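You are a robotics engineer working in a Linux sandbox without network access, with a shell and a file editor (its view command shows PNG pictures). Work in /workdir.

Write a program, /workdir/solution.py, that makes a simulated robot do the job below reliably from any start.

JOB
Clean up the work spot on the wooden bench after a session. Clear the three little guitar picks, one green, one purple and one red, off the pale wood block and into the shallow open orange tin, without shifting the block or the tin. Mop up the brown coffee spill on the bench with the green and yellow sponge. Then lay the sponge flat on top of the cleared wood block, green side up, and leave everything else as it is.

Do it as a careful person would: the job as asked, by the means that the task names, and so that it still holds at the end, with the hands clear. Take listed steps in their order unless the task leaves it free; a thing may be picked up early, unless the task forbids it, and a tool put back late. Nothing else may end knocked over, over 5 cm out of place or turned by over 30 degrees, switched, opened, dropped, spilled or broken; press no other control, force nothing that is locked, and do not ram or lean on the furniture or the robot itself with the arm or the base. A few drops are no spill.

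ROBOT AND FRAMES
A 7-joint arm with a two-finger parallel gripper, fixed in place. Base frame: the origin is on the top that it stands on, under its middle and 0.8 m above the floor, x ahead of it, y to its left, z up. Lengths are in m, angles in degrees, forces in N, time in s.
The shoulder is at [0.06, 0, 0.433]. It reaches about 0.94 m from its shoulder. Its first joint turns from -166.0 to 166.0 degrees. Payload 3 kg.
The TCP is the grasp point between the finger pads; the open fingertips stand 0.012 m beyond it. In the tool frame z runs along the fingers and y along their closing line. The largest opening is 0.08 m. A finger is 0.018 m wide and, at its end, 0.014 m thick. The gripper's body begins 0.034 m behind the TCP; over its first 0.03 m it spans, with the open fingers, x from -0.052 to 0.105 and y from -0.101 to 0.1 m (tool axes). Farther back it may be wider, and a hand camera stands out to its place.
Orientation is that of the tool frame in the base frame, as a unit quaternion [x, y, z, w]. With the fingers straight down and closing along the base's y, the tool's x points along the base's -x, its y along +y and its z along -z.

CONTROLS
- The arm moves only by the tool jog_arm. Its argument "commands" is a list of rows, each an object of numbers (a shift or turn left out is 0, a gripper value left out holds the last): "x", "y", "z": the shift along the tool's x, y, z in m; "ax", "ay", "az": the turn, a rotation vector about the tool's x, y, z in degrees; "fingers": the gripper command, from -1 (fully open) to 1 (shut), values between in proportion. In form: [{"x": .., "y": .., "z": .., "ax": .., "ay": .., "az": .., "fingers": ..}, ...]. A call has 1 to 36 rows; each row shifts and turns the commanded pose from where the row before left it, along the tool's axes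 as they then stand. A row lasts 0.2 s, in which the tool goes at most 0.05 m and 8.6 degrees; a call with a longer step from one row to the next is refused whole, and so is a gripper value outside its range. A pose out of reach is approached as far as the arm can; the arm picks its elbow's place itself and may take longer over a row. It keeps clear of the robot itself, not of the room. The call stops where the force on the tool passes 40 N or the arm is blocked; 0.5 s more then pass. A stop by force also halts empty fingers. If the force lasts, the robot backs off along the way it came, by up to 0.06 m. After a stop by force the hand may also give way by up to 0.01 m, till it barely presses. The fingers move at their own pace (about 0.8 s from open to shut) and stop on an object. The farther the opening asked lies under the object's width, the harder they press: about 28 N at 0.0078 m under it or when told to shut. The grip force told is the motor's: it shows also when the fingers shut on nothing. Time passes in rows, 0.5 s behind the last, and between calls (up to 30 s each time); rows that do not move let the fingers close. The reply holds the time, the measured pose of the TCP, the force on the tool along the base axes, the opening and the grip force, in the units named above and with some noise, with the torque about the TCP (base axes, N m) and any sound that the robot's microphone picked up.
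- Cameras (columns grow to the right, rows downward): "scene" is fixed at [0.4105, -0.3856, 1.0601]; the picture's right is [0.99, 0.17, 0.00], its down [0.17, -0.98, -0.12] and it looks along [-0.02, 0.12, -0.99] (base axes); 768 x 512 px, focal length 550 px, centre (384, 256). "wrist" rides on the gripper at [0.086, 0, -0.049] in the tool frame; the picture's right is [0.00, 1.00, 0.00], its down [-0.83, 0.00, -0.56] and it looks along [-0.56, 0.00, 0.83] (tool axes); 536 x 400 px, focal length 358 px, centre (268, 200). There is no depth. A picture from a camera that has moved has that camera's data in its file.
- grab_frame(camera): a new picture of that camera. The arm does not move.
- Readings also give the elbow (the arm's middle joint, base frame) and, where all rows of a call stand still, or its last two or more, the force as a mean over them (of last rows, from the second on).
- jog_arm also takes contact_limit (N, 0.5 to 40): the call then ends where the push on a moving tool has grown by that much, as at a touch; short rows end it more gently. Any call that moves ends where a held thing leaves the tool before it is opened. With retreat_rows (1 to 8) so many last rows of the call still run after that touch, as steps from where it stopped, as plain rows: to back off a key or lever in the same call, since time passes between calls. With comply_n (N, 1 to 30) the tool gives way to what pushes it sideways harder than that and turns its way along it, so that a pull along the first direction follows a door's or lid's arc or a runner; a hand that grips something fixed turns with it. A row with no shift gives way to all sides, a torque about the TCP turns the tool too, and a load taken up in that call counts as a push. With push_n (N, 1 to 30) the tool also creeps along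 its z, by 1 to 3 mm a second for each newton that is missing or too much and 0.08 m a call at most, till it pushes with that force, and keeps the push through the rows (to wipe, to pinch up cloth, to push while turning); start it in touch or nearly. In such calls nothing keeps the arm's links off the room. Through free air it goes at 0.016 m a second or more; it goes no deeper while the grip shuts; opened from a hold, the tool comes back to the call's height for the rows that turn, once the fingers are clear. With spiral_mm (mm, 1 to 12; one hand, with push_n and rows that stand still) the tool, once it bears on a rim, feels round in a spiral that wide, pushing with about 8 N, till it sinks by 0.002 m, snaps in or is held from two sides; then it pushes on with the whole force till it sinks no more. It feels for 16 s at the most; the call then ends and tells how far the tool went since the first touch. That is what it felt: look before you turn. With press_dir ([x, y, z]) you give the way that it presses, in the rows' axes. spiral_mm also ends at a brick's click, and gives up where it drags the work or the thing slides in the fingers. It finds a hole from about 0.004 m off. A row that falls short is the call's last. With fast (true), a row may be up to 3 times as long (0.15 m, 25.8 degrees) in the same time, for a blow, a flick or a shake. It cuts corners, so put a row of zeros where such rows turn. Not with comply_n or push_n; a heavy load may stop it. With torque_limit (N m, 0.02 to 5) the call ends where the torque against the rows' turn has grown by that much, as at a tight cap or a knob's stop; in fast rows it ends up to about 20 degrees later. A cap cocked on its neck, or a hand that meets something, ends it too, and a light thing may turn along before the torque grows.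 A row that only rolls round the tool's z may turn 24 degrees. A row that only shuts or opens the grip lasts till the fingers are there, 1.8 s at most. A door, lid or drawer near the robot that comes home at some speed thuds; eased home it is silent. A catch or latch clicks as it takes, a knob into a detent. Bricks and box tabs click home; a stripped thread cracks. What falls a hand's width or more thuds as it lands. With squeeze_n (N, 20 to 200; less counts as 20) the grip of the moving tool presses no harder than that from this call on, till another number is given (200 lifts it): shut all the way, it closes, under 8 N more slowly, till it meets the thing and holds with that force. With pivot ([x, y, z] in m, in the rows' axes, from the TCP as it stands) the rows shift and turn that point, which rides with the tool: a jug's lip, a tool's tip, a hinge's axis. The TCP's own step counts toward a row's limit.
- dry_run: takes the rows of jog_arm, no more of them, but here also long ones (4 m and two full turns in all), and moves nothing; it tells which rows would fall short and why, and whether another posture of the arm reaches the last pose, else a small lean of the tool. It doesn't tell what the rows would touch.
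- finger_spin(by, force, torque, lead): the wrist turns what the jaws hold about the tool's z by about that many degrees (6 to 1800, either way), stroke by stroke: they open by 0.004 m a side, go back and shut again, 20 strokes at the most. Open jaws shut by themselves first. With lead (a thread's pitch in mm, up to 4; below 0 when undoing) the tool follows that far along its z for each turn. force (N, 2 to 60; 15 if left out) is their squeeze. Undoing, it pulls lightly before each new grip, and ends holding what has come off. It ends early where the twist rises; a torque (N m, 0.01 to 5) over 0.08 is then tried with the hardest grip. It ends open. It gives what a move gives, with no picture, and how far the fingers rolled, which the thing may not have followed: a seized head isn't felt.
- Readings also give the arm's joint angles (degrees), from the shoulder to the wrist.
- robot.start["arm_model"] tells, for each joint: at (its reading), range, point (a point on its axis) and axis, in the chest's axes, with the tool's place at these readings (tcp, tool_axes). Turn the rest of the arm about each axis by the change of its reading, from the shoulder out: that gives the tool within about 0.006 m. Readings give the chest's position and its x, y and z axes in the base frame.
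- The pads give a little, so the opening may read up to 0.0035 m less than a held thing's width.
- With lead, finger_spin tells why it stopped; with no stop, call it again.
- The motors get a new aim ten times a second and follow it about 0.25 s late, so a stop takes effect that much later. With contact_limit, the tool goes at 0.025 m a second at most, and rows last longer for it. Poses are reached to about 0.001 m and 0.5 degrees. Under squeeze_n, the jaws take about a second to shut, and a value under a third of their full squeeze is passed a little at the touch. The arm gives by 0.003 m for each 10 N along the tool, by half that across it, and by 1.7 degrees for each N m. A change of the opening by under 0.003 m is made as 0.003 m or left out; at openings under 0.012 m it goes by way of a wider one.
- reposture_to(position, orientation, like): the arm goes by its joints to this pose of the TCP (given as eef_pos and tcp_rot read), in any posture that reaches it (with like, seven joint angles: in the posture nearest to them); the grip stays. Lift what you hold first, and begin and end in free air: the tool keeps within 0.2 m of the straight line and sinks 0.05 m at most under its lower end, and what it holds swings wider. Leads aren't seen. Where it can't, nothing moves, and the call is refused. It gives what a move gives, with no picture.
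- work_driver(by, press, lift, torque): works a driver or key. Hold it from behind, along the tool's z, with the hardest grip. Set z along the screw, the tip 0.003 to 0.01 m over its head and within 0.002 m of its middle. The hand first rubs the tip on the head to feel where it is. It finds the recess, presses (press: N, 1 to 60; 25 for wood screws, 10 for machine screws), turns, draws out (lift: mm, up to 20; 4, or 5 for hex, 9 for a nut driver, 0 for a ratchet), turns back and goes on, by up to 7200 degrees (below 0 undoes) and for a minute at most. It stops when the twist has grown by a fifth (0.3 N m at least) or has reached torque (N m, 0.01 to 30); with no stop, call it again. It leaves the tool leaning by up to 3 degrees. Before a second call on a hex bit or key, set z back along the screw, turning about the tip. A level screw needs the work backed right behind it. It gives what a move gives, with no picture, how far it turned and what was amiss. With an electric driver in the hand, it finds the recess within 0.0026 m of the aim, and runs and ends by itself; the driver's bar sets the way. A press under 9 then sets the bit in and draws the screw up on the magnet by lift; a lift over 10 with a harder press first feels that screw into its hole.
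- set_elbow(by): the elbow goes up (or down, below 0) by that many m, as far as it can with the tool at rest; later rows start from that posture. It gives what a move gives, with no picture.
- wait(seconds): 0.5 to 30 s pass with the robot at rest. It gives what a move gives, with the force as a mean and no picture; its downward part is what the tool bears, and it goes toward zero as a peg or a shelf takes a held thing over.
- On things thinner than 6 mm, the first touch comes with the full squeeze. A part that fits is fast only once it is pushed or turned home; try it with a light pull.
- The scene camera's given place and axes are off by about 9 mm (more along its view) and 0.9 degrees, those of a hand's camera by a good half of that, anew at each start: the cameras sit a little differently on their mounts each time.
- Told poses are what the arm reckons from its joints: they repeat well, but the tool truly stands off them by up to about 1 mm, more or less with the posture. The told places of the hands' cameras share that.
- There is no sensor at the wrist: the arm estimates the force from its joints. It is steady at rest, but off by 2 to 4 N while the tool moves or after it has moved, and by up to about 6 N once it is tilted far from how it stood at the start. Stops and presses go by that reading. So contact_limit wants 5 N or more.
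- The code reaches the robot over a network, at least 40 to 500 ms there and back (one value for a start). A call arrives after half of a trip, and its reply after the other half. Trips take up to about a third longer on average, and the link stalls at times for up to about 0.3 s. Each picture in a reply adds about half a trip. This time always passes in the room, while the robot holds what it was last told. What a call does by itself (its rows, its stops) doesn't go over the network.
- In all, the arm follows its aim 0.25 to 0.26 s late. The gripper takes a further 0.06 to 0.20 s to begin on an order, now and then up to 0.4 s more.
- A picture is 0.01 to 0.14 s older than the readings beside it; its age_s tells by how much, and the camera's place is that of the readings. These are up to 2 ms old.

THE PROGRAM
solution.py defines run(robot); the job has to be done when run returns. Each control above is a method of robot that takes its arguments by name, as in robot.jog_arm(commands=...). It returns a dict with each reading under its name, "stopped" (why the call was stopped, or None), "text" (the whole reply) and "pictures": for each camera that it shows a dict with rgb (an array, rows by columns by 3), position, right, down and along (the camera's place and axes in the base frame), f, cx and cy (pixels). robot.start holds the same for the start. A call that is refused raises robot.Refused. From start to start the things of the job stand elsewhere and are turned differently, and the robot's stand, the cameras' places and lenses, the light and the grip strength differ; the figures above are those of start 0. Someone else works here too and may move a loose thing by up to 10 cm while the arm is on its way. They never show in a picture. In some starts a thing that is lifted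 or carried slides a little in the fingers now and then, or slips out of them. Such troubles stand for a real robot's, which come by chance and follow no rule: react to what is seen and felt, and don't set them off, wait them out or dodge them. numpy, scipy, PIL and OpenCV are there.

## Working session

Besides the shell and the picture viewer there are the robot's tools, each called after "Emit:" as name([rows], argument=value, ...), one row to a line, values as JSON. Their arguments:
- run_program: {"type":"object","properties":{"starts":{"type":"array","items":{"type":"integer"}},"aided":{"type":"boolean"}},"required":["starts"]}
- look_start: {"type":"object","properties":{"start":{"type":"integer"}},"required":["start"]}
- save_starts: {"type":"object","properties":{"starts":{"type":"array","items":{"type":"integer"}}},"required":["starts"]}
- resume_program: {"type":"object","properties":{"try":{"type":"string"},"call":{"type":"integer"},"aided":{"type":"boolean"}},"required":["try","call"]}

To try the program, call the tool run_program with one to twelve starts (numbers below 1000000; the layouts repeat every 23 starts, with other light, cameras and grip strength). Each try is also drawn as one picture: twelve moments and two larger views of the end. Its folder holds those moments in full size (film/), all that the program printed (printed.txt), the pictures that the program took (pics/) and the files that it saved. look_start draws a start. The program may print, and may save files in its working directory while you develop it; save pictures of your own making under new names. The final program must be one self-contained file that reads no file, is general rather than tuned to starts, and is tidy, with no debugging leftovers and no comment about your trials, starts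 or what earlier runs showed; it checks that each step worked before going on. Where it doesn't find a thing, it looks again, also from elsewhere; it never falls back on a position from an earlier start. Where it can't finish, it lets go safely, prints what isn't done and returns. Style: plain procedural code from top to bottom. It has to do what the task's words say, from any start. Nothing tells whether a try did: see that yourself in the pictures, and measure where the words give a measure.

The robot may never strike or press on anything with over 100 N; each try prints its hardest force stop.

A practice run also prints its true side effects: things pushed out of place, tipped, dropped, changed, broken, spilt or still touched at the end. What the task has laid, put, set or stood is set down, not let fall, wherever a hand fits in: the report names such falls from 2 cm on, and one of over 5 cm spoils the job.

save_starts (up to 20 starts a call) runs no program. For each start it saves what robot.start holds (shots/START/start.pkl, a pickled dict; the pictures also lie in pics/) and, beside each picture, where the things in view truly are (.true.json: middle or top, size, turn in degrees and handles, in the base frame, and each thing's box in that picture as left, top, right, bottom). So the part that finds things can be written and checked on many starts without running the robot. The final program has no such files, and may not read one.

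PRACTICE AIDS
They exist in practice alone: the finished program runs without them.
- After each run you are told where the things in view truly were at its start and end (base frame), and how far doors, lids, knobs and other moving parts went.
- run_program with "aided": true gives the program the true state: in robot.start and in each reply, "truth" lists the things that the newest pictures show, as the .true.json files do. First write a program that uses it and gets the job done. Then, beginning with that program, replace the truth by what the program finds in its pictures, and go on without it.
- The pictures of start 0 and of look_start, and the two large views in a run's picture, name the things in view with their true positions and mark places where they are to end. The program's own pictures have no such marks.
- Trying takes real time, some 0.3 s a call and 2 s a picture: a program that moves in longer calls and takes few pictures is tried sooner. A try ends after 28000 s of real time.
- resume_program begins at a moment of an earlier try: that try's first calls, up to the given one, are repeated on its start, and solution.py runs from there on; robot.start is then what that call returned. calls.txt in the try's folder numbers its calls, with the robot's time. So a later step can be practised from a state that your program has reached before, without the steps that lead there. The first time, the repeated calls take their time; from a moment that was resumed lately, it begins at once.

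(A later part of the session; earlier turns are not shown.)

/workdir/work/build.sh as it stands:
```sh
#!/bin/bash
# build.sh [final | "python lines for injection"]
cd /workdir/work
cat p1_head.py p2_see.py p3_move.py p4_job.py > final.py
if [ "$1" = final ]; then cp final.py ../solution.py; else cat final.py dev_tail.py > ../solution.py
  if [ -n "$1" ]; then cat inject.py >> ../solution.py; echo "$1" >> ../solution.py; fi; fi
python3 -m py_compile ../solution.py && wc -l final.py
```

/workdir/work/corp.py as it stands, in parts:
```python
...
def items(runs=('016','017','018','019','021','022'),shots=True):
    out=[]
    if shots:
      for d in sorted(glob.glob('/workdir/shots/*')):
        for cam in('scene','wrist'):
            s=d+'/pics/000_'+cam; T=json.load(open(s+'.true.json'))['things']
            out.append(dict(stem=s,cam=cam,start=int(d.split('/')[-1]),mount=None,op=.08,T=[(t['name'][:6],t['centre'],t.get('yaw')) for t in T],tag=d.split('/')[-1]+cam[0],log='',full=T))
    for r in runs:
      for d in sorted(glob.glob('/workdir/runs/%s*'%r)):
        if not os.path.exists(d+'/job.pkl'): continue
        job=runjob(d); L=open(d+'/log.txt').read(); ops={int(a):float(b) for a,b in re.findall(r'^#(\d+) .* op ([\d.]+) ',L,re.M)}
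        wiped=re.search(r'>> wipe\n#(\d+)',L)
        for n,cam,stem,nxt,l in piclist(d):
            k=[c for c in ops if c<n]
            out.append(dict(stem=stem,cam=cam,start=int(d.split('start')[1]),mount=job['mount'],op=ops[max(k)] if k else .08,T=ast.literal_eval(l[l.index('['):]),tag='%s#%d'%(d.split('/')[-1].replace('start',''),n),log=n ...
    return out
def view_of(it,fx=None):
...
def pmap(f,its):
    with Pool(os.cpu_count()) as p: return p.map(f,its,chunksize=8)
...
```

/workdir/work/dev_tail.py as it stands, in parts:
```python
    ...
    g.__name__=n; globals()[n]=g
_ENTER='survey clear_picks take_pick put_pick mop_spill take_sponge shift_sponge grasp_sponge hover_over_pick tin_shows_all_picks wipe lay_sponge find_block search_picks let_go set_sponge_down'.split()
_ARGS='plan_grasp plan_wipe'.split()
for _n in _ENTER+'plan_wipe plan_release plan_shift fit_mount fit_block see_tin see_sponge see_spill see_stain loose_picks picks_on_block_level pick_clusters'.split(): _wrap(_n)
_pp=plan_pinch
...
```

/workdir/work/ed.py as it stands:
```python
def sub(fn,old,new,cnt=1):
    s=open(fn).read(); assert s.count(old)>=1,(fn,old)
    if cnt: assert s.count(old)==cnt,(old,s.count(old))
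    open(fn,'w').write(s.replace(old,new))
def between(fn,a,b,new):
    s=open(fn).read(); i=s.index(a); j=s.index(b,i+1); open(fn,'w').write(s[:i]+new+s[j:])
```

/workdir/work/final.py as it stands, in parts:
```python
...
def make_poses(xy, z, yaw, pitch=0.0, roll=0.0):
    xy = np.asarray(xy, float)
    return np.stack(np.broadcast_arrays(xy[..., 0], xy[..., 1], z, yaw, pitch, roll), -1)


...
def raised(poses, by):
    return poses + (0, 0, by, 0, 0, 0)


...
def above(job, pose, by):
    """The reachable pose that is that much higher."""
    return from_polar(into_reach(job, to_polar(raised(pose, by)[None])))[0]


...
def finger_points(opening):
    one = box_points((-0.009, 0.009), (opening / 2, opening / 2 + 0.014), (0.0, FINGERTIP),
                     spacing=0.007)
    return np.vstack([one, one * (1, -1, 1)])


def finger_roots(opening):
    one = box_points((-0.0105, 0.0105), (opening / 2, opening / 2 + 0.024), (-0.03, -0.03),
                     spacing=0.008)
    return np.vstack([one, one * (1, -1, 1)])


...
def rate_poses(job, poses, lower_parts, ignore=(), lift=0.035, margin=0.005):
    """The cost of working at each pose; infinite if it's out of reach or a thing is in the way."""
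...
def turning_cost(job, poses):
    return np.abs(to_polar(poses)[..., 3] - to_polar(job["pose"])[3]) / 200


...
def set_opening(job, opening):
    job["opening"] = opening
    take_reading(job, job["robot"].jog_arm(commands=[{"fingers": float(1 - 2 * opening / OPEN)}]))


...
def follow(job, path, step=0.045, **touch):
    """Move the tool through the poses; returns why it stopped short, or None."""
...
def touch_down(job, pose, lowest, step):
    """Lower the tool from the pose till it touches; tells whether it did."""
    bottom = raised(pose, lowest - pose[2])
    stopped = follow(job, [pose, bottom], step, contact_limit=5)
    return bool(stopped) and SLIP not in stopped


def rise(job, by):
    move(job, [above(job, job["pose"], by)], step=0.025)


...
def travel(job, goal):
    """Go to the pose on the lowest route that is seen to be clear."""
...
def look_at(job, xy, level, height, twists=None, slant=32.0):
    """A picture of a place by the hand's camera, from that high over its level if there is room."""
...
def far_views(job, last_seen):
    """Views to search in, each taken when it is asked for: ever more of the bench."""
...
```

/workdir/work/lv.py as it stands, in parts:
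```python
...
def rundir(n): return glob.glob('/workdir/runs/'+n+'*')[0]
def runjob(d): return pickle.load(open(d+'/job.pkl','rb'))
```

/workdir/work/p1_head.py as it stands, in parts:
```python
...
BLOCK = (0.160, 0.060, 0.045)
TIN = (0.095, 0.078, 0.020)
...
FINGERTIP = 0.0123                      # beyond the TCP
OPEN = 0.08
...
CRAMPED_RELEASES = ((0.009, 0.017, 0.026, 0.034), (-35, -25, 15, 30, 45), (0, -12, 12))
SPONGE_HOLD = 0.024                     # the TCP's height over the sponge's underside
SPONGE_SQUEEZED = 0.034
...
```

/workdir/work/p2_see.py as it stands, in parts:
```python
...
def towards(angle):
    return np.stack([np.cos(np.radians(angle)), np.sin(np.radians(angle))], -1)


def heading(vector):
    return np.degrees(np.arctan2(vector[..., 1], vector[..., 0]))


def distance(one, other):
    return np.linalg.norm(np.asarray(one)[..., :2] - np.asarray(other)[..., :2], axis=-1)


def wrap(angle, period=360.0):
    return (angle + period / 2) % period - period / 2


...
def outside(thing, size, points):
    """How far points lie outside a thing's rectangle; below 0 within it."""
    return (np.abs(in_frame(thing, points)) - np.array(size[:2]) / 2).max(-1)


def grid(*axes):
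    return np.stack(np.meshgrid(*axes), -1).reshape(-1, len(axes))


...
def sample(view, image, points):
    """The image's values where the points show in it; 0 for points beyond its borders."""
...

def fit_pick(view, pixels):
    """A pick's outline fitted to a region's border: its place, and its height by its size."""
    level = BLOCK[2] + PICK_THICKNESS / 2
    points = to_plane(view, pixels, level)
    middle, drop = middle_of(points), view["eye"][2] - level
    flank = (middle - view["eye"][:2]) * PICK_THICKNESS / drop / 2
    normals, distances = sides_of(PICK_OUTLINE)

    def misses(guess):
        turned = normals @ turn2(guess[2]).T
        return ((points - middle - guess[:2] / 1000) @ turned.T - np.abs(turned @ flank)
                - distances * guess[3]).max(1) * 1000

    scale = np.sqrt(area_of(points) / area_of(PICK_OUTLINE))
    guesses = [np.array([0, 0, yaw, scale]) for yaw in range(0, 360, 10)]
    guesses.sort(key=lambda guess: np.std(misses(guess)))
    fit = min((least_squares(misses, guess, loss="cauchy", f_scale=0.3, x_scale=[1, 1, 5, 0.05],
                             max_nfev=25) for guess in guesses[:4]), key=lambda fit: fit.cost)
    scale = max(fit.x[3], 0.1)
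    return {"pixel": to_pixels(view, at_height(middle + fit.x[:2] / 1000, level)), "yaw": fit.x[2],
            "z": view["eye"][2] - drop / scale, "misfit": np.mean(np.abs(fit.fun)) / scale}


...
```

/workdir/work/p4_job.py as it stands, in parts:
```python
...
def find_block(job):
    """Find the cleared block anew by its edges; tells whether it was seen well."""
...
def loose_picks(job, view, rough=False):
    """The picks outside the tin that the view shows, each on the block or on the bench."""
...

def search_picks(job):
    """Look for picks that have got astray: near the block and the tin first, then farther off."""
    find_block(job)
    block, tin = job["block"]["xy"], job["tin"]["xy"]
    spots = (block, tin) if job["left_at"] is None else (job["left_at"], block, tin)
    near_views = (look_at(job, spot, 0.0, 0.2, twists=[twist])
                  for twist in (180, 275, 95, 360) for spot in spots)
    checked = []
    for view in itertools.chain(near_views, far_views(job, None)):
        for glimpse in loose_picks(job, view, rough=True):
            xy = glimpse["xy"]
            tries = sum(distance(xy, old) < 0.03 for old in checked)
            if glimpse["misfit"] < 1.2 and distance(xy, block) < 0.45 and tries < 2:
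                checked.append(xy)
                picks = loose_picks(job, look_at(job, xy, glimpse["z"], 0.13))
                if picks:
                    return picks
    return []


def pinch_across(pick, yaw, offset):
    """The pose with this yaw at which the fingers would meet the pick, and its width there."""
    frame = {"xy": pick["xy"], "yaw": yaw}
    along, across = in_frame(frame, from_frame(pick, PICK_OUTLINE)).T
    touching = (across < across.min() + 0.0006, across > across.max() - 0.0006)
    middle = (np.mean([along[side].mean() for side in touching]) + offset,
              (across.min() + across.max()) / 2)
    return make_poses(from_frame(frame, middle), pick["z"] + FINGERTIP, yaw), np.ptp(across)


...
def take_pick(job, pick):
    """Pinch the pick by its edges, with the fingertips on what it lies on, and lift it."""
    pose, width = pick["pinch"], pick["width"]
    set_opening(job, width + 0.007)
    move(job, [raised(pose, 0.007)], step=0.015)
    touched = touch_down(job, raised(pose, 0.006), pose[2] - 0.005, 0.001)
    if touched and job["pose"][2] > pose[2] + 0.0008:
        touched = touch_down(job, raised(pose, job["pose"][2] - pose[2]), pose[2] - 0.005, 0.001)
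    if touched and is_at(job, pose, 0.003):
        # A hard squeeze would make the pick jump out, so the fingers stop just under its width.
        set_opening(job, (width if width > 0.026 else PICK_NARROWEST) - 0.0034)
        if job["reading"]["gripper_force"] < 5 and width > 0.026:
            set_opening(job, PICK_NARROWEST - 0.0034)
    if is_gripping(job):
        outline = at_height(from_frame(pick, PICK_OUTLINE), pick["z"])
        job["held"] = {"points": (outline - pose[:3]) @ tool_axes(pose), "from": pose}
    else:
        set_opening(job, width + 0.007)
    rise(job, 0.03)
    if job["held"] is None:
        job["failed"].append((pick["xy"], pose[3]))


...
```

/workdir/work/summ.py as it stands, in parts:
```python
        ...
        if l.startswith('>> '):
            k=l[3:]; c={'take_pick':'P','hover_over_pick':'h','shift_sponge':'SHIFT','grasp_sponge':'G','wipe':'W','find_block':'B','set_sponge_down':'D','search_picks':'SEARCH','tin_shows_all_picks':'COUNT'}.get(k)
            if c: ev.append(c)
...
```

```bash
cd /workdir/work; python3 - <<'E'
from ed import sub,between
sub('p1_head.py','''SPONGE_HOLD = 0.024 ''','''TIPPING_HEIGHT = 0.008                  # at which a pick on its edge is looked for and pushed
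SPONGE_HOLD = 0.024 ''')
sub('p2_see.py','''def fit_pick(view, pixels):''','''def pick_tinted(view):
    """The mask of all that has about a pick's colour."""
    hue = heading(view["tint"]) % 360
    return view["shown"] & (np.linalg.norm(view["tint"], axis=2) > 0.22) & (hue > 135)


def fit_pick(view, pixels):''')
f='p4_job.py'
between(f,'def search_picks(job):','def pinch_across(','''def see_upright_pick(job, views):
    """A pick on its edge, by its thin cross-section on which views from several sides agree."""
    span = np.arange(-0.36, 0.36, 0.0015)
    places = job["block"]["xy"] + grid(span, span)
    levels = np.where(outside(job["block"], BLOCK, places) < 0, BLOCK[2], 0.0)
    points = np.column_stack([places, levels + TIPPING_HEIGHT])
    shown = np.sum([sample(view, view["shown"], points) for view in views], 0)
    tinted = np.sum([sample(view, pick_tinted(view), points) for view in views], 0)
    solid = (tinted >= np.maximum(3, 0.7 * shown)) & (outside(job["tin"], TIN, places) > 0.003)
    labels, count = ndimage.label(ndimage.binary_dilation(solid.reshape(len(span), -1), iterations=4))
    found = []
    for label in range(1, count + 1):
        own = solid & (labels.ravel() == label)
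        middle, sides, yaw = cv2.minAreaRect(np.float32(places[own] * 1000))
        if 10 < max(sides) < 32 and min(sides) < 8:
            found.append({"xy": np.array(middle) / 1000, "yaw": yaw + 90 * (sides[1] > sides[0]),
                          "z": levels[own].max(), "score": tinted[own].sum()})
    return max(found, key=lambda pick: pick["score"], default=None)


def tip_over(job, pick):
    """Lay an upright pick flat by a push with the shut fingers; tells whether there was room."""
    ways, yaws, offsets = grid(np.arange(0, 360, 30), np.arange(0, 360, 30), (0, -0.007, 0.007)).T
    ahead, aside = towards(pick["yaw"] + ways), towards(pick["yaw"] + ways + 90)
    strokes = [make_poses(pick["xy"] + aside * offsets[:, None] + ahead * along,
                          pick["z"] + TIPPING_HEIGHT + FINGERTIP, pick["yaw"] + yaws)
               for along in (-0.034, -0.015, 0.004)]
    fingers = np.vstack([finger_points(0.0), finger_roots(0.0)])
    costs = sum(rate_poses(job, poses, fingers, margin=0.002) for poses in strokes)
    costs += turning_cost(job, strokes[0]) + np.abs(offsets) / 0.005 + np.abs(wrap(ways, 180)) / -15
    # It should fall well onto the block, or well away from it.
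    landing = outside(job["block"], BLOCK, pick["xy"] + 0.02 * ahead)
    costs += np.clip(landing if pick["z"] else -landing, -0.03, 0.03) / 0.01
    if np.isinf(costs.min()):
        return False
    start, _, end = (poses[np.argmin(costs)] for poses in strokes)
    travel(job, above(job, start, 0.05))
    set_opening(job, 0.0)
    if not touch_down(job, raised(start, 0.03), start[2], 0.005):
        follow(job, [end], step=0.005, contact_limit=6)
    rise(job, 0.05)
    set_opening(job, OPEN)
    job["left_at"] = pick["xy"]
    return True


def confirm_picks(job, view, checked):
    """The picks that a closer look shows where the view gives a glimpse of one."""
    for glimpse in loose_picks(job, view, rough=True):
        xy = glimpse["xy"]
        tries = sum(distance(xy, old) < 0.03 for old in checked)
        if glimpse["misfit"] < 1.2 and distance(xy, job["block"]["xy"]) < 0.45 and tries < 2:
            checked.append(xy)
            picks = loose_picks(job, look_at(job, xy, glimpse["z"], 0.13))
            if picks:
                return picks
    return []


def search_picks(job):
    """Look for picks that have got astray: near the block and the tin first, then farther off."""
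    find_block(job)
    for _ in range(3):
        spots = [spot for spot in (job["left_at"], job["block"]["xy"], job["tin"]["xy"])
                 if spot is not None]
        views, checked = [], []
        for twist, spot in itertools.product((180, 275, 95, 360), spots):
            views.append(look_at(job, spot, 0.0, 0.2, twists=[twist]))
            picks = confirm_picks(job, views[-1], checked)
            if picks:
                return picks
        upright = see_upright_pick(job, views)
        if upright is None or not tip_over(job, upright):
            break
    for view in far_views(job, None):
        picks = confirm_picks(job, view, checked)
        if picks:
            return picks
    return []


''')
sub(f,'''np.abs(offsets) / 0.005 + np.abs(wrap(ways, 180)) / -15''','''np.abs(offsets) / 0.005 - np.abs(wrap(ways, 180)) / 15''')
sub(f,'''    else:
        set_opening(job, width + 0.007)
    rise(job, 0.03)
    if job["held"] is None:
''','''    else:
        # A fingertip that has ridden up on the pick would flip it by opening there.
        rise(job, 0.004)
        set_opening(job, width + 0.007)
    rise(job, 0.03)
    if job["held"] is None:
''')
sub('dev_tail.py',"search_picks let_go","search_picks tip_over let_go")
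sub('dev_tail.py',"'plan_wipe plan_release","'see_upright_pick plan_wipe plan_release")
sub('summ.py',"'search_picks':'SEARCH',","'search_picks':'SEARCH','tip_over':'TIP',")
E
./build.sh; cat > t_up.py <<'E'
exec(open('corp.py').read())
import time
I=[it for it in items(shots=False) if it['cam']=='wrist']
G={}
for it in I: G.setdefault(it['tag'].split('#')[0],[]).append(it)
def f(k):
    job=runjob(rundir(k.replace('_','_start'))) if 0 else runjob('/workdir/runs/'+k.replace('_','_start'))
    its=[it for it in G[k] if it['op']>.07]
    n=lambda it:int(it['tag'].split('#')[1])
    if k=='022_113': its=[it for it in its if 145<n(it)<215]
    else:   # views after the picks are gone, or, failing that, any
        its=its[:12]
    u=see_upright_pick(job,[view_of(it) for it in its]); return k,len(its),u,its[-1]
for k,n,u,it in pmap(f,list(G)):
    if u: print(k,n,{a:np.round(b,3).tolist() for a,b in u.items()},[t[1] for t in it['T'] if t[0]=='guitar'])
E
time python3 t_up.py
```

```text
1639 final.py
016_17 12 {'xy': [0.141, -0.118], 'yaw': 153.435, 'z': 0.0, 'score': 24} [[0.645, -0.007, 0.006], [0.344, -0.128, 0.046], [0.632, 0.007, 0.005]]
016_18 12 {'xy': [0.147, 0.068], 'yaw': 116.565, 'z': 0.0, 'score': 33} [[0.097, 0.272, 0.006], [0.382, 0.129, 0.046], [0.102, 0.273, 0.005]]
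016_2 12 {'xy': [0.882, 0.0], 'yaw': 18.435, 'z': 0.0, 'score': 99} [[0.5, 0.272, 0.006], [0.7, 0.099, 0.046], [0.51, 0.277, 0.005]]
017_47 12 {'xy': [0.358, 0.134], 'yaw': 108.435, 'z': 0.0, 'score': 150} [[0.387, 0.117, 0.046], [0.285, 0.271, 0.005], [0.301, 0.286, 0.005]]
017_52 12 {'xy': [0.604, 0.154], 'yaw': 109.654, 'z': 0.0, 'score': 168} [[0.466, 0.12, 0.046], [0.496, 0.132, 0.046], [0.376, 0.181, 0.005]]
017_55 12 {'xy': [0.292, 0.129], 'yaw': 123.69, 'z': 0.0, 'score': 182} [[0.356, 0.255, 0.005], [0.495, 0.069, 0.046]]
018_46 12 {'xy': [0.522, -0.297], 'yaw': 45.0, 'z': 0.0, 'score': 79} [[0.32, -0.184, 0.005], [0.463, -0.243, 0.046], [0.303, -0.16, 0.005]]
018_60 12 {'xy': [0.734, 0.261], 'yaw': 90.0, 'z': 0.0, 'score': 135} [[0.526, 0.072, 0.001], [0.502, 0.128, 0.046], [0.425, 0.002, 0.005]]
018_62 12 {'xy': [0.579, -0.336], 'yaw': 167.471, 'z': 0.0, 'score': 9} [[0.359, -0.096, 0.005], [0.422, -0.24, 0.046], [0.377, -0.074, 0.005]]
018_65 12 {'xy': [0.576, 0.105], 'yaw': 63.435, 'z': 0.0, 'score': 87} [[0.292, 0.119, 0.005], [0.276, 0.129, 0.006], [0.461, 0.118, 0.046]]
018_66 12 {'xy': [0.59, 0.116], 'yaw': 18.435, 'z': 0.0, 'score': 81} [[0.268, 0.273, 0.005], [0.255, 0.255, 0.006], [0.505, 0.141, 0.046]]
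018_67 12 {'xy': [0.413, 0.112], 'yaw': 33.69, 'z': 0.045, 'score': 98} [[0.417, 0.222, 0.005], [0.395, 0.221, 0.006]]
019_26 11 {'xy': [0.369, 0.524], 'yaw': 135.0, 'z': 0.045, 'score': 69} [[0.193, 0.349, 0.001]]
019_29 12 {'xy': [0.692, 0.231], 'yaw': 11.31, 'z': 0.0, 'score': 135} [[0.466, 0.12, 0.046], [0.365, 0.173, 0.005], [0.591, 0.131, 0.046]]
019_36 12 {'xy': [0.643, 0.143], 'yaw': 135.0, 'z': 0.0, 'score': 42} [[0.393, 0.13, 0.046], [0.437, 0.13, 0.046], [0.298, 0.242, 0.005]]
021_100 12 {'xy': [0.646, 0.122], 'yaw': 18.435, 'z': 0.0, 'score': 42} [[0.54, 0.191, 0.006], [0.551, 0.17, 0.005], [0.636, 0.093, 0.046]]
021_101 12 {'xy': [0.558, 0.113], 'yaw': 180.0, 'z': 0.0, 'score': 231} [[0.361, 0.25, 0.005], [0.494, 0.069, 0.046]]
021_102 12 {'xy': [0.273, -0.065], 'yaw': 26.565, 'z': 0.0, 'score': 54} [[0.403, 0.312, 0.005], [0.393, 0.293, 0.005], [0.314, 0.08, 0.046]]
021_103 12 {'xy': [0.356, 0.469], 'yaw': 75.964, 'z': 0.0, 'score': 162} [[0.235, 0.291, 0.005], [0.223, 0.396, 0.046]]
021_105 12 {'xy': [0.611, 0.167], 'yaw': 56.31, 'z': 0.0, 'score': 102} [[0.391, 0.129, 0.046], [0.276, 0.257, 0.005], [0.296, 0.242, 0.005]]
021_26 12 {'xy': [0.048, 0.3], 'yaw': 135.0, 'z': 0.0, 'score': 120} [[0.189, 0.277, 0.005], [0.301, 0.483, 0.046], [0.185, 0.271, 0.006]]
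021_36 12 {'xy': [0.638, 0.144], 'yaw': 143.13, 'z': 0.0, 'score': 57} [[0.39, 0.128, 0.046], [0.273, 0.257, 0.005], [0.3, 0.242, 0.005]]
022_107 12 {'xy': [0.871, 0.093], 'yaw': 39.806, 'z': 0.0, 'score': 30} [[0.439, 0.091, 0.006], [0.7, 0.191, 0.046]]
022_109 12 {'xy': [0.616, -0.137], 'yaw': 11.31, 'z': 0.0, 'score': 24} [[0.382, -0.142, 0.046], [0.343, -0.128, 0.046], [0.632, 0.007, 0.005]]
022_111 12 {'xy': [0.4, 0.12], 'yaw': 81.87, 'z': 0.045, 'score': 280} [[0.293, 0.119, 0.005], [0.275, 0.128, 0.006], [0.461, 0.118, 0.046]]
022_113 17 {'xy': [0.447, 0.124], 'yaw': 116.565, 'z': 0.045, 'score': 1007} [[0.417, 0.225, 0.005], [0.447, 0.122, 0.054], [0.404, 0.243, 0.006]]
022_115 12 {'xy': [0.304, -0.029], 'yaw': 63.435, 'z': 0.0, 'score': 30} [[0.296, -0.182, 0.005], [0.312, -0.167, 0.005], [0.499, -0.279, 0.046]]
022_117 12 {'xy': [0.895, 0.097], 'yaw': 163.301, 'z': 0.0, 'score': 21} [[0.7, 0.099, 0.046]]
022_118 12 {'xy': [0.049, 0.302], 'yaw': 135.0, 'z': 0.0, 'score': 111} [[0.188, 0.278, 0.005], [0.302, 0.484, 0.046], [0.185, 0.27, 0.006]]
real	0m58.510s
user	1m48.067s
sys	0m6.535s
```

```bash
cd /workdir/work; ls; wc -l p*.py; cat build.sh; cat p1_head.py
```

```text
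blockdata.py
build.sh
c1.pkl
cams.pkl
corp.py
data6.py
dev_tail.py
e1.py
e2.py
e3.py
e4.py
ed.py
ends.py
exp_drag.py
exp_pinch.py
exp_tail.py
final.py
inject.py
lay.py
lg.sh
lib0.py
lv.py
mont.py
moves.py
o.png
o2.png
o3.png
o5.png
old
p1_head.py
p2_see.py
p3_move.py
p4_job.py
pics.py
pinches.py
rect.py
sheet.py
sheet0.png
sheet1.png
sheet2.png
sheet3.png
spillpos.pkl
spills.py
summ.py
t_ax.py
t_bare.py
t_bench.py
t_blk.py
t_blk2.py
t_bow.py
t_box.py
t_c1.py
t_c2.py
t_cal.py
t_d.py
t_exp.py
t_hand.py
t_ov.py
t_plan.py
t_plan2.py
t_plate.py
t_plate2.py
t_rel.py
t_scene.py
t_st.py
t_tin.py
t_up.py
t_wrist.py
tin.pkl
tindata.py
   61 p1_head.py
  419 p2_see.py
  432 p3_move.py
  727 p4_job.py
   22 pics.py
   16 pinches.py
 1677 total
#!/bin/bash
# build.sh [final | "python lines for injection"]
cd /workdir/work
cat p1_head.py p2_see.py p3_move.py p4_job.py > final.py
if [ "$1" = final ]; then cp final.py ../solution.py; else cat final.py dev_tail.py > ../solution.py
  if [ -n "$1" ]; then cat inject.py >> ../solution.py; echo "$1" >> ../solution.py; fi; fi
python3 -m py_compile ../solution.py && wc -l final.py
"""Put three guitar picks into a tin, mop up a spill and lay the sponge on the wood block.

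Lengths are in m and angles in degrees, in the robot's base frame; the bench top is z = 0.
"""
import itertools
import re

import cv2
import numpy as np
from scipy import ndimage
from scipy.optimize import least_squares
from scipy.spatial.transform import Rotation

# The things of the job: length, width, height.
BLOCK = (0.160, 0.060, 0.045)
TIN = (0.095, 0.078, 0.020)
SPONGE = (0.090, 0.060, 0.032)
BLOCK_FACE = (0.155, 0.055, 0.045)      # the block up to its rounded edges
SCOURER = 0.007                         # thickness of the sponge's green layer
TIN_FLOOR = 0.004
TIN_WALL = 0.003
PICK_THICKNESS = 0.0015
PICK_NARROWEST = 0.0244                 # across one of its long flanks
PICK_OUTLINE = 0.001 * np.array([(0, -17.45), (7.25, -9.6), (13, 4.05), (10.9, 10.05),
                                 (0, 12.55), (-10.9, 10.05), (-13, 4.05), (-7.25, -9.6)])
PICK_COLOURS = ("green", "purple", "red")
WOOD_TINT = np.array([0.21, 0.27])      # log(red / green) and log(green / blue)
CLEAR_EDGES = 5.3                       # the least score of edges that are taken for the block

# The robot.
SHOULDER = np.array([0.06, 0.0, 0.433])
UPPER_ARM, FOREARM = 0.3266, 0.3928
UPPER_ARM_KINK, FOREARM_KINK = 14.63, 12.13     # by which they slant, as the elbow is set off
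WRIST_BACK, WRIST_ASIDE = 0.207, 0.088  # from the TCP to the middle of the wrist
FINGERTIP = 0.0123                      # beyond the TCP
OPEN = 0.08
CAMERA_AHEAD, CAMERA_ABOVE = 0.086, 0.049
FINGER_ROW, FINGER_GAP = 308, slice(150, 385)   # where the fingers show to the hand's camera
SLIP = "held thing left"
STAND = (0.358, 0.358, 0.10)            # the plate that the arm is bolted to
STAND_PLACE = {"xy": np.array([-0.031, 0.036]), "yaw": 0.0, "z": 0.0}

# The shelf that runs along the back of the bench.
SHELF_DISTANCE, SHELF_HEIGHT = 0.39, 0.43   # from the arm's first joint, and over the bench

# How the work is done.
HIGH = 0.28                             # a height of the TCP that clears all on the bench
DRAWN_IN = 0.31                         # a radius at which the arm can turn freely
# Heights over the tin's floor, pitches and rolls at which a pick may be let go.
PLAIN_RELEASES = ((0.002, 0.009, 0.017), (0, -12, 15, 25, 35), (0,))
CRAMPED_RELEASES = ((0.009, 0.017, 0.026, 0.034), (-35, -25, 15, 30, 45), (0, -12, 12))
TIPPING_HEIGHT = 0.008                  # at which a pick on its edge is looked for and pushed
SPONGE_HOLD = 0.024                     # the TCP's height over the sponge's underside
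SPONGE_SQUEEZED = 0.034
SPONGE_PITCHES = (0, 15, 25, -12)
MAP_CORNER, MAP_CELL, MAP_COUNT = np.array([-0.5, -1.0]), 0.01, (200, 160)
MAP_LEVELS = (0.0, 0.015, 0.03, 0.045, 0.06, 0.08, 0.10, 0.13, 0.17, 0.23)


class Unfinished(Exception):
    """A step can't be completed."""
```

```bash
cd /workdir/work; cat p2_see.py
```

```text
# ---------------------------------------------------------------- plane geometry

def turn2(angle):
    c, s = np.cos(np.radians(angle)), np.sin(np.radians(angle))
    return np.array([[c, -s], [s, c]])


def towards(angle):
    return np.stack([np.cos(np.radians(angle)), np.sin(np.radians(angle))], -1)


def heading(vector):
    return np.degrees(np.arctan2(vector[..., 1], vector[..., 0]))


def distance(one, other):
    return np.linalg.norm(np.asarray(one)[..., :2] - np.asarray(other)[..., :2], axis=-1)


def wrap(angle, period=360.0):
    return (angle + period / 2) % period - period / 2


def at_height(points, z):
    points = np.asarray(points, float)
    return np.concatenate([points[..., :2], np.full(points.shape[:-1] + (1,), z)], -1)


def in_frame(thing, points):
    """Points in the axes of a thing, which is a dict with its middle "xy" and its "yaw"."""
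    return (np.asarray(points)[..., :2] - thing["xy"]) @ turn2(thing["yaw"])


def from_frame(thing, points):
    return np.asarray(points) @ turn2(thing["yaw"]).T + thing["xy"]


def corners(thing, size, margin=0.0):
    half = np.array(size[:2]) / 2 + margin
    return from_frame(thing, np.array([(-1, -1), (1, -1), (1, 1), (-1, 1)]) * half)


def outside(thing, size, points):
    """How far points lie outside a thing's rectangle; below 0 within it."""
    return (np.abs(in_frame(thing, points)) - np.array(size[:2]) / 2).max(-1)


def grid(*axes):
    return np.stack(np.meshgrid(*axes), -1).reshape(-1, len(axes))


def box_points(*ranges, spacing=0.017):
    return grid(*(np.linspace(low, high, int(np.ceil((high - low) / spacing)) + 1)
                  for low, high in ranges))


def sides_of(outline):
    """A convex, anticlockwise outline's outward normals and its sides' distances from 0."""
    sides = np.roll(outline, -1, 0) - outline
    normals = np.stack([sides[:, 1], -sides[:, 0]], 1) / np.linalg.norm(sides, axis=1)[:, None]
    return normals, (normals * outline).sum(1)


def outside_outline(outline, points):
    normals, distances = sides_of(outline)
    return (np.asarray(points)[..., :2] @ normals.T - distances).max(-1)


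def area_of(outline):
    return cv2.contourArea(np.float32(outline * 1000)) / 1e6


def middle_of(outline):
    moments = cv2.moments(np.float32(outline * 1000))
    return np.array([moments["m10"], moments["m01"]]) / max(moments["m00"], 1e-9) / 1000


# ---------------------------------------------------------------- pictures

def make_view(picture):
    """A picture as tint (two log colour ratios) and log brightness, with its camera."""
    logs = np.log(cv2.GaussianBlur(np.float32(picture["rgb"]), (0, 0), 0.9) + 4)
    tint = np.dstack([logs[..., 0] - logs[..., 1], logs[..., 1] - logs[..., 2]])
    light = logs.mean(2)
    woody = (np.linalg.norm(tint - WOOD_TINT, axis=2) < 0.17) & (light > 3.0)
    wood = np.median(tint[woody], 0) if woody.mean() > 0.05 else WOOD_TINT
    eye = np.array(picture["position"], float)
    axes = np.array([picture["right"], picture["down"], picture["along"]], float)
    return {"tint": np.float32(tint - wood), "light": light, "shown": np.ones(light.shape, bool),
            "told": (eye, axes), "eye": eye, "axes": axes, "f": picture["f"],
            "centre": np.array([picture["cx"], picture["cy"]]) - 0.5}


def remount(view, mount):
    """The view with its camera shifted (m) and turned (rad) in the camera's own axes."""
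    eye, axes = view["told"]
    return dict(view, eye=eye + mount[:3] @ axes,
                axes=Rotation.from_rotvec(mount[3:]).as_matrix() @ axes)


def to_pixels(view, points):
    local = (np.asarray(points) - view["eye"]) @ view["axes"].T
    return view["centre"] + view["f"] * local[..., :2] / np.maximum(local[..., 2:], 1e-3)


def to_plane(view, pixels, z):
    rays = at_height((np.asarray(pixels, float) - view["centre"]) / view["f"], 1.0) @ view["axes"]
    return view["eye"][:2] + rays[..., :2] * (z - view["eye"][2]) / np.minimum(rays[..., 2:], -1e-3)


def sample(view, image, points):
    """The image's values where the points show in it; 0 for points beyond its borders."""
    pixels = np.clip(np.round(to_pixels(view, points)), -1, 9999).astype(int)
    rows, columns = image.shape[:2]
    inside = (pixels >= 0).all(-1) & (pixels < (columns, rows)).all(-1)
    values = image[np.clip(pixels[..., 1], 0, rows - 1), np.clip(pixels[..., 0], 0, columns - 1)]
    values[~inside] = 0
    return values


def top_down(view, image, frame, z, half, step):
    """The image as seen from above, on the level z around a frame; rows run along its y."""
    count = 2 * int(round(half / step)) + 1
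    cells = np.float32([(0, 0), (1, 0), (1, 1), (0, 1)]) * 10 + count // 2
    pixels = to_pixels(view, at_height(from_frame(frame, (cells - count // 2) * step), z))
    warp = cv2.getPerspectiveTransform(cells, np.float32(pixels))
    return cv2.warpPerspective(np.float32(image), warp, (count, count),
                               flags=cv2.INTER_LINEAR | cv2.WARP_INVERSE_MAP)


def steepness(image):
    return np.sqrt(sum(cv2.Sobel(image, cv2.CV_32F, *way, scale=1 / 8) ** 2
                       for way in ((1, 0), (0, 1))).sum(2))


def patches(view, mask, z, least_area, gap=3):
    """The mask's patches with their outlines on the level z; "cut" if partly out of sight."""
    mask = mask & view["shown"]
    joined = cv2.morphologyEx(np.uint8(mask), cv2.MORPH_CLOSE, np.ones((gap, gap)))
    inner = ndimage.binary_erosion(view["shown"], iterations=gap)
    found = []
    for contour in cv2.findContours(joined, cv2.RETR_EXTERNAL, cv2.CHAIN_APPROX_NONE)[0]:
        outline = to_plane(view, contour[:, 0], z)
        own = inner[contour[:, 0, 1], contour[:, 0, 0]]
        if own.sum() < 8 or area_of(outline) < least_area:
            continue
        inside = cv2.drawContours(np.zeros_like(joined), [contour], 0, 1, -1) > 0
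        middle, sides, yaw = cv2.minAreaRect(np.float32(outline * 1000))
        found.append({"xy": np.array(middle) / 1000, "yaw": yaw, "length": max(sides) / 1000,
                      "area": area_of(outline), "outline": outline, "border": contour[own, 0],
                      "cut": not own.all(), "tint": np.median(view["tint"][inside & mask], 0)})
    return found


def bare_wood(view):
    """The mask of the large, even areas of bench or floor."""
    image = cv2.GaussianBlur(np.dstack([view["tint"], view["light"] * 0.3]), (0, 0), 1.6)
    even = (steepness(image) < 0.016) & (np.linalg.norm(image[..., :2], axis=2) < 0.3)
    labels, _ = ndimage.label(ndimage.binary_opening(even & view["shown"], np.ones((5, 5))))
    sizes = np.bincount(labels.ravel())
    tints = [np.bincount(labels.ravel(), image[..., part].ravel()) / sizes for part in (0, 1)]
    woody = (sizes > 2500) & (np.hypot(*tints) < 0.14) | (sizes > 20000)
    return ndimage.binary_closing(woody[labels] & (labels > 0), np.ones((7, 7)))


# ---------------------------------------------------------------- finding things in a picture

def fit_silhouette(view, patch, size, low, high):
    """The pose of a box whose part between two levels shows as the patch."""
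    pixels = patch["border"][::max(1, len(patch["border"]) // 150)]
    layers = np.array([to_plane(view, pixels, z) for z in np.linspace(low, high, 3)])
    grain = max(0.001, np.linalg.norm(at_height(patch["xy"], high) - view["eye"]) / view["f"])

    def misses(guess):
        return outside({"xy": guess[:2] * grain, "yaw": guess[2]}, size, layers).min(0) / grain

    middle = middle_of(layers[1]) / grain
    fit = min((least_squares(misses, [*middle, patch["yaw"] + turn], loss="soft_l1", max_nfev=40)
               for turn in (0, 90)), key=lambda fit: fit.cost)
    filled = min(1.0, patch["area"] / (0.9 * size[0] * size[1]))
    return {"xy": fit.x[:2] * grain, "yaw": fit.x[2], "z": high - size[2], "cut": patch["cut"],
            "misfit": np.mean(np.abs(fit.fun)) + (1 if patch["cut"] else 8) * (1 - filled)}


def best_fit(fits):
    good = [fit for fit in fits if fit["misfit"] < 3]
    return min(good, key=lambda fit: fit["misfit"], default=None)


def see_sponge(view):
    """The sponge by its green face, on the bench or on the block."""
    red, yellow = view["tint"].transpose(2, 0, 1)
    fits = []
    for top in (SPONGE[2], SPONGE[2] + BLOCK[2]):
        for patch in patches(view, (red < -0.36) & (yellow > -0.35), top, 0.002):
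            teal = patch["tint"][1] < max(-0.2, -0.6 - patch["tint"][0] / 2)
            if not teal and patch["length"] < 0.15:
                fits.append(fit_silhouette(view, patch, SPONGE, top - SCOURER, top))
    return best_fit(fits)


def is_orange(red, yellow):
    """Whether a tint is neither red nor brown; sheen and shade change the tin's a good deal."""
    return max(-0.07, red - 0.73) < yellow < (red if red > 0.55 else red - 0.2)


def see_tin(view):
    red, yellow = view["tint"].transpose(2, 0, 1)
    fits = []
    for reddish in ((red > 0.2) & (yellow > -0.35), (red > 0.24) & (yellow < red - 0.08)):
        for patch in patches(view, reddish, TIN[2], 0.003):
            if is_orange(*patch["tint"]) and patch["length"] < 0.15:
                fits.append(fit_silhouette(view, patch, TIN, 0.0, TIN[2]))
    return best_fit(fits)


def see_spill(view):
    """The brown, dark, puddle-sized patch with bare wood around it."""
    red, yellow = view["tint"].transpose(2, 0, 1)
    brown = (red > 0.08) & (yellow > 0.1) & (red + yellow > 0.33)
    brown &= (yellow > red - 0.15) | (view["light"] < 2.9)
    bare, tin = bare_wood(view), see_tin(view)
    best, best_score = None, 0.0
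    for patch in patches(view, brown, 0.0, 0.001, gap=9):
        redness, yellowness = patch["tint"]
        if (not 0.24 < redness < 0.66 or yellowness < max(redness - 0.26, 0.66 - redness)
                or patch["length"] > 0.13 or tin is not None and outside(tin, TIN, patch["xy"]) < 0):
            continue
        spokes = patch["outline"] - patch["xy"]
        spokes *= 1 + 0.016 / np.linalg.norm(spokes, axis=1, keepdims=True).clip(0.005)
        ring = at_height(patch["xy"] + spokes, 0.0)
        ring = ring[sample(view, view["shown"], ring)]
        if len(ring) < 20:
            continue
        around = np.mean(sample(view, bare, ring))
        darker = (np.median(sample(view, view["light"], ring))
                  - np.median(sample(view, view["light"], at_height(patch["outline"], 0.0))))
        if around > 0.55 and darker > 0.2 and around * patch["area"] > best_score:
            hull = cv2.convexHull(np.float32(patch["outline"]))[:, 0].astype(float)
            best, best_score = dict(patch, outline=hull, z=0.0), around * patch["area"]
    return best


def see_stain(view, spill):
    """The area at the spill's place that is still browner and darker than the wood around it."""
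    span = np.arange(-spill["length"], spill["length"], 0.002)
    points = at_height(spill["xy"] + grid(span, span), 0.0)
    points = points[sample(view, view["shown"], points)]
    apart = outside_outline(spill["outline"], points)
    image = cv2.GaussianBlur(np.dstack([view["tint"], view["light"]]), (0, 0), 2)
    red, yellow, light = sample(view, image, points).T
    ring = (apart > 0.008) & (apart < 0.03) & (np.hypot(red, yellow) < 0.25)
    if ring.sum() < 50:
        return 0.0
    browner = (red + yellow > np.percentile((red + yellow)[ring], 85) + 0.12) & (yellow > red - 0.1)
    stained = browner & (red > 0) & (light < np.median(light[ring])) & (apart < 0.004)
    return stained.sum() * 0.002 ** 2


def even_regions(view, limit):
    """Labels of the areas of even tint, each grown up to the steepest change around it."""
    tint = cv2.GaussianBlur(view["tint"], (0, 0), 0.9)
    labels, _ = ndimage.label(ndimage.binary_opening(steepness(tint) < limit, np.ones((2, 2))))
    _, nearest = ndimage.distance_transform_edt(labels == 0, return_indices=True)
    grown, numbers = labels[tuple(nearest)], np.arange(labels.max() + 1)
    means = np.stack([ndimage.mean(tint[..., part], labels, numbers) for part in (0, 1)], 1)
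    for _ in range(3):
        for shift in ((0, 1), (1, 0), (0, -1), (-1, 0)):
            other = np.roll(grown, shift, (0, 1))
            rows, columns = np.nonzero((other != grown) & (labels == 0))
            own, near = (np.linalg.norm(tint[rows, columns] - means[choice[rows, columns]], axis=1)
                         for choice in (grown, other))
            better = rows[near < own], columns[near < own]
            grown[better] = other[better]
    return grown, np.bincount(labels.ravel()), means


def pick_colour(tint):
    hue = heading(tint) % 360
    if np.linalg.norm(tint) < 0.16 or 0 < hue < 135:
        return None
    return "green" if hue < 245 else "purple" if hue < 291 else "red"


def pick_tinted(view):
    """The mask of all that has about a pick's colour."""
    hue = heading(view["tint"]) % 360
    return view["shown"] & (np.linalg.norm(view["tint"], axis=2) > 0.22) & (hue > 135)


def fit_pick(view, pixels):
    """A pick's outline fitted to a region's border: its place, and its height by its size."""
    level = BLOCK[2] + PICK_THICKNESS / 2
    points = to_plane(view, pixels, level)
    middle, drop = middle_of(points), view["eye"][2] - level
    flank = (middle - view["eye"][:2]) * PICK_THICKNESS / drop / 2
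    normals, distances = sides_of(PICK_OUTLINE)

    def misses(guess):
        turned = normals @ turn2(guess[2]).T
        return ((points - middle - guess[:2] / 1000) @ turned.T - np.abs(turned @ flank)
                - distances * guess[3]).max(1) * 1000

    scale = np.sqrt(area_of(points) / area_of(PICK_OUTLINE))
    guesses = [np.array([0, 0, yaw, scale]) for yaw in range(0, 360, 10)]
    guesses.sort(key=lambda guess: np.std(misses(guess)))
    fit = min((least_squares(misses, guess, loss="cauchy", f_scale=0.3, x_scale=[1, 1, 5, 0.05],
                             max_nfev=25) for guess in guesses[:4]), key=lambda fit: fit.cost)
    scale = max(fit.x[3], 0.1)
    return {"pixel": to_pixels(view, at_height(middle + fit.x[:2] / 1000, level)), "yaw": fit.x[2],
            "z": view["eye"][2] - drop / scale, "misfit": np.mean(np.abs(fit.fun)) / scale}


def border_pixels(region):
    """Evenly spaced points on the outer edge of a mask's outermost pixels."""
    filled = np.uint8(ndimage.binary_fill_holes(region))
    fine = cv2.resize(filled, None, fx=4, fy=4, interpolation=cv2.INTER_NEAREST)
    border = max(cv2.findContours(fine, cv2.RETR_EXTERNAL, cv2.CHAIN_APPROX_NONE)[0], key=len)
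    return (border[::max(1, len(border) // 120), 0] - 1.5) / 4


def see_picks(view, rough=False):
    """The pick-shaped patches of the picks' colours; rough lets less exact shapes pass."""
    found = []
    for limit in (0.022, 0.04, 0.07):
        labels, core_sizes, tints = even_regions(view, limit)
        for label, box in enumerate(ndimage.find_objects(labels), 1):
            colour = pick_colour(tints[label])
            if box is None or colour is None or core_sizes[label] < 8:
                continue
            pixels = border_pixels(labels[box] == label) + (box[1].start, box[0].start)
            points = to_plane(view, pixels, BLOCK[2] / 2)
            sides = cv2.minAreaRect(np.float32(points * 1000))[1]
            if not (0.00022 < area_of(points) < 0.0016 and max(sides) < 1.6 * min(sides)):
                continue
            ring = middle_of(points) + 0.026 * towards(np.arange(0, 360, 15))
            around = sample(view, view["tint"], at_height(ring, BLOCK[2] / 2))
            on_wood = np.mean(np.linalg.norm(around, axis=1) < 0.2) > 0.4
            if rough and not on_wood:
                continue
            pick = fit_pick(view, pixels)
            if pick["misfit"] < (1.6 if rough else 0.75):
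                found.append(dict(pick, colour=colour, on_wood=on_wood))
    picks = []
    for pick in sorted(found, key=lambda pick: pick["misfit"]):
        pick["xy"] = to_plane(view, pick["pixel"], BLOCK[2])
        if all(np.linalg.norm(pick["xy"] - other["xy"]) > 0.008 for other in picks):
            picks.append(pick)
    return picks


def colours_in_tin(view, tin):
    """The picks' colours that show on the tin's floor, where picks may cover each other."""
    half, step = TIN[0] / 2, 0.001
    tint = top_down(view, view["tint"], tin, TIN_FLOOR, half, step)
    inner = top_down(view, view["shown"], tin, TIN_FLOOR, half, step) > 0.99
    along, across = np.meshgrid(*[np.abs(np.linspace(-half, half, len(tint)))] * 2)
    inner &= (along < TIN[0] / 2 - 0.006) & (across < TIN[1] / 2 - 0.006)
    if not inner.any():
        return set()
    red, yellow = tint.transpose(2, 0, 1)
    redder, yellower = (tint - np.median(tint[inner], 0)).transpose(2, 0, 1)
    masks = {"green": (red < -0.2) & (yellow > -0.2),
             "purple": (yellow < -0.3) & (yellower < -0.25) & (redder < -0.15) & (red > -0.15),
             "red": (yellow < -0.05) & (redder > 0.12) & (redder - yellower > 0.35)}
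    return {colour for colour, mask in masks.items()
            if ndimage.binary_opening(mask & inner, np.ones((4, 4))).sum() > 40}


def edge_scores(view, frame, half, step):
    """For each place around the frame: how well the picture shows the block's edges there."""
    length, width, height = BLOCK_FACE
    wood = view["shown"] & (np.linalg.norm(view["tint"], axis=2) < 0.35)
    wood = ndimage.binary_erosion(wood, iterations=3)
    stack = np.dstack([view["tint"] * 1.5, view["light"], wood])
    spots = np.arange(-int(round(half / step)), int(round(half / step)) + 1) * step
    eye = in_frame(frame, view["eye"])
    total = 0.0
    for z in (height - 0.001, 0.0):
        image = top_down(view, stack, frame, z, half, step)
        valid = cv2.erode(np.float32(image[..., 3] > 0.99), np.ones((3, 3)))
        for axis, reach, side in ((0, length / 2, width), (1, width / 2, length)):
            slope = cv2.Sobel(image[..., :3], cv2.CV_32F, 1 - axis, axis, scale=0.002 / 8 / step)
            slope = np.clip(slope, -0.15, 0.15) * valid[..., None]
            parts = int(np.ceil(side / 0.06))
            span = (side - 0.008) / parts / step
            window = (1, int(span) | 1) if axis == 0 else (int(span) | 1, 1)
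            line = np.tanh(np.linalg.norm(cv2.blur(slope, window), axis=2) / 0.06)
            for sign in (-1, 1):
                facing = sign * (eye[axis] - spots) > reach if z == 0 else np.ones(len(spots))
                for part in range(parts):
                    shift = np.array([sign * reach / step, (part - (parts - 1) / 2) * span])
                    shift = shift if axis == 0 else shift[::-1]
                    moved = cv2.warpAffine(line, np.float32([[1, 0, -shift[0]], [0, 1, -shift[1]]]),
                                           line.shape)
                    total = total + moved * (facing[None, :] if axis == 0 else facing[:, None])
    return total, spots


def fit_block(views, guess, reach, turn, allowed=None):
    """The pose, within reach and turn of the guess, that best fits the edges in the views."""
    best = dict(guess)
    for step, yaw_step in ((0.002, 3.0), (0.001, 1.0)):
        start, best, half = best, dict(best, score=-1.0), reach + BLOCK[0] / 2 + 0.008
        for yaw in start["yaw"] + np.arange(-turn, turn + 0.1, yaw_step):
            frame = {"xy": start["xy"], "yaw": yaw}
            results = [edge_scores(view, frame, half, step) for view in views]
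            scores = (sum(result[0] for result in results) / len(views)).ravel()
            places = from_frame(frame, grid(results[0][1], results[0][1]))
            near = np.flatnonzero(np.linalg.norm(places - start["xy"], axis=1) <= reach)
            if allowed is not None:
                near = near[allowed(places[near], yaw)]
            if len(near) and scores[near].max() > best["score"]:
                index = near[np.argmax(scores[near])]
                best = {"xy": places[index], "yaw": yaw, "z": 0.0, "score": scores[index]}
        reach, turn = 0.004, 2.0
    return best
```

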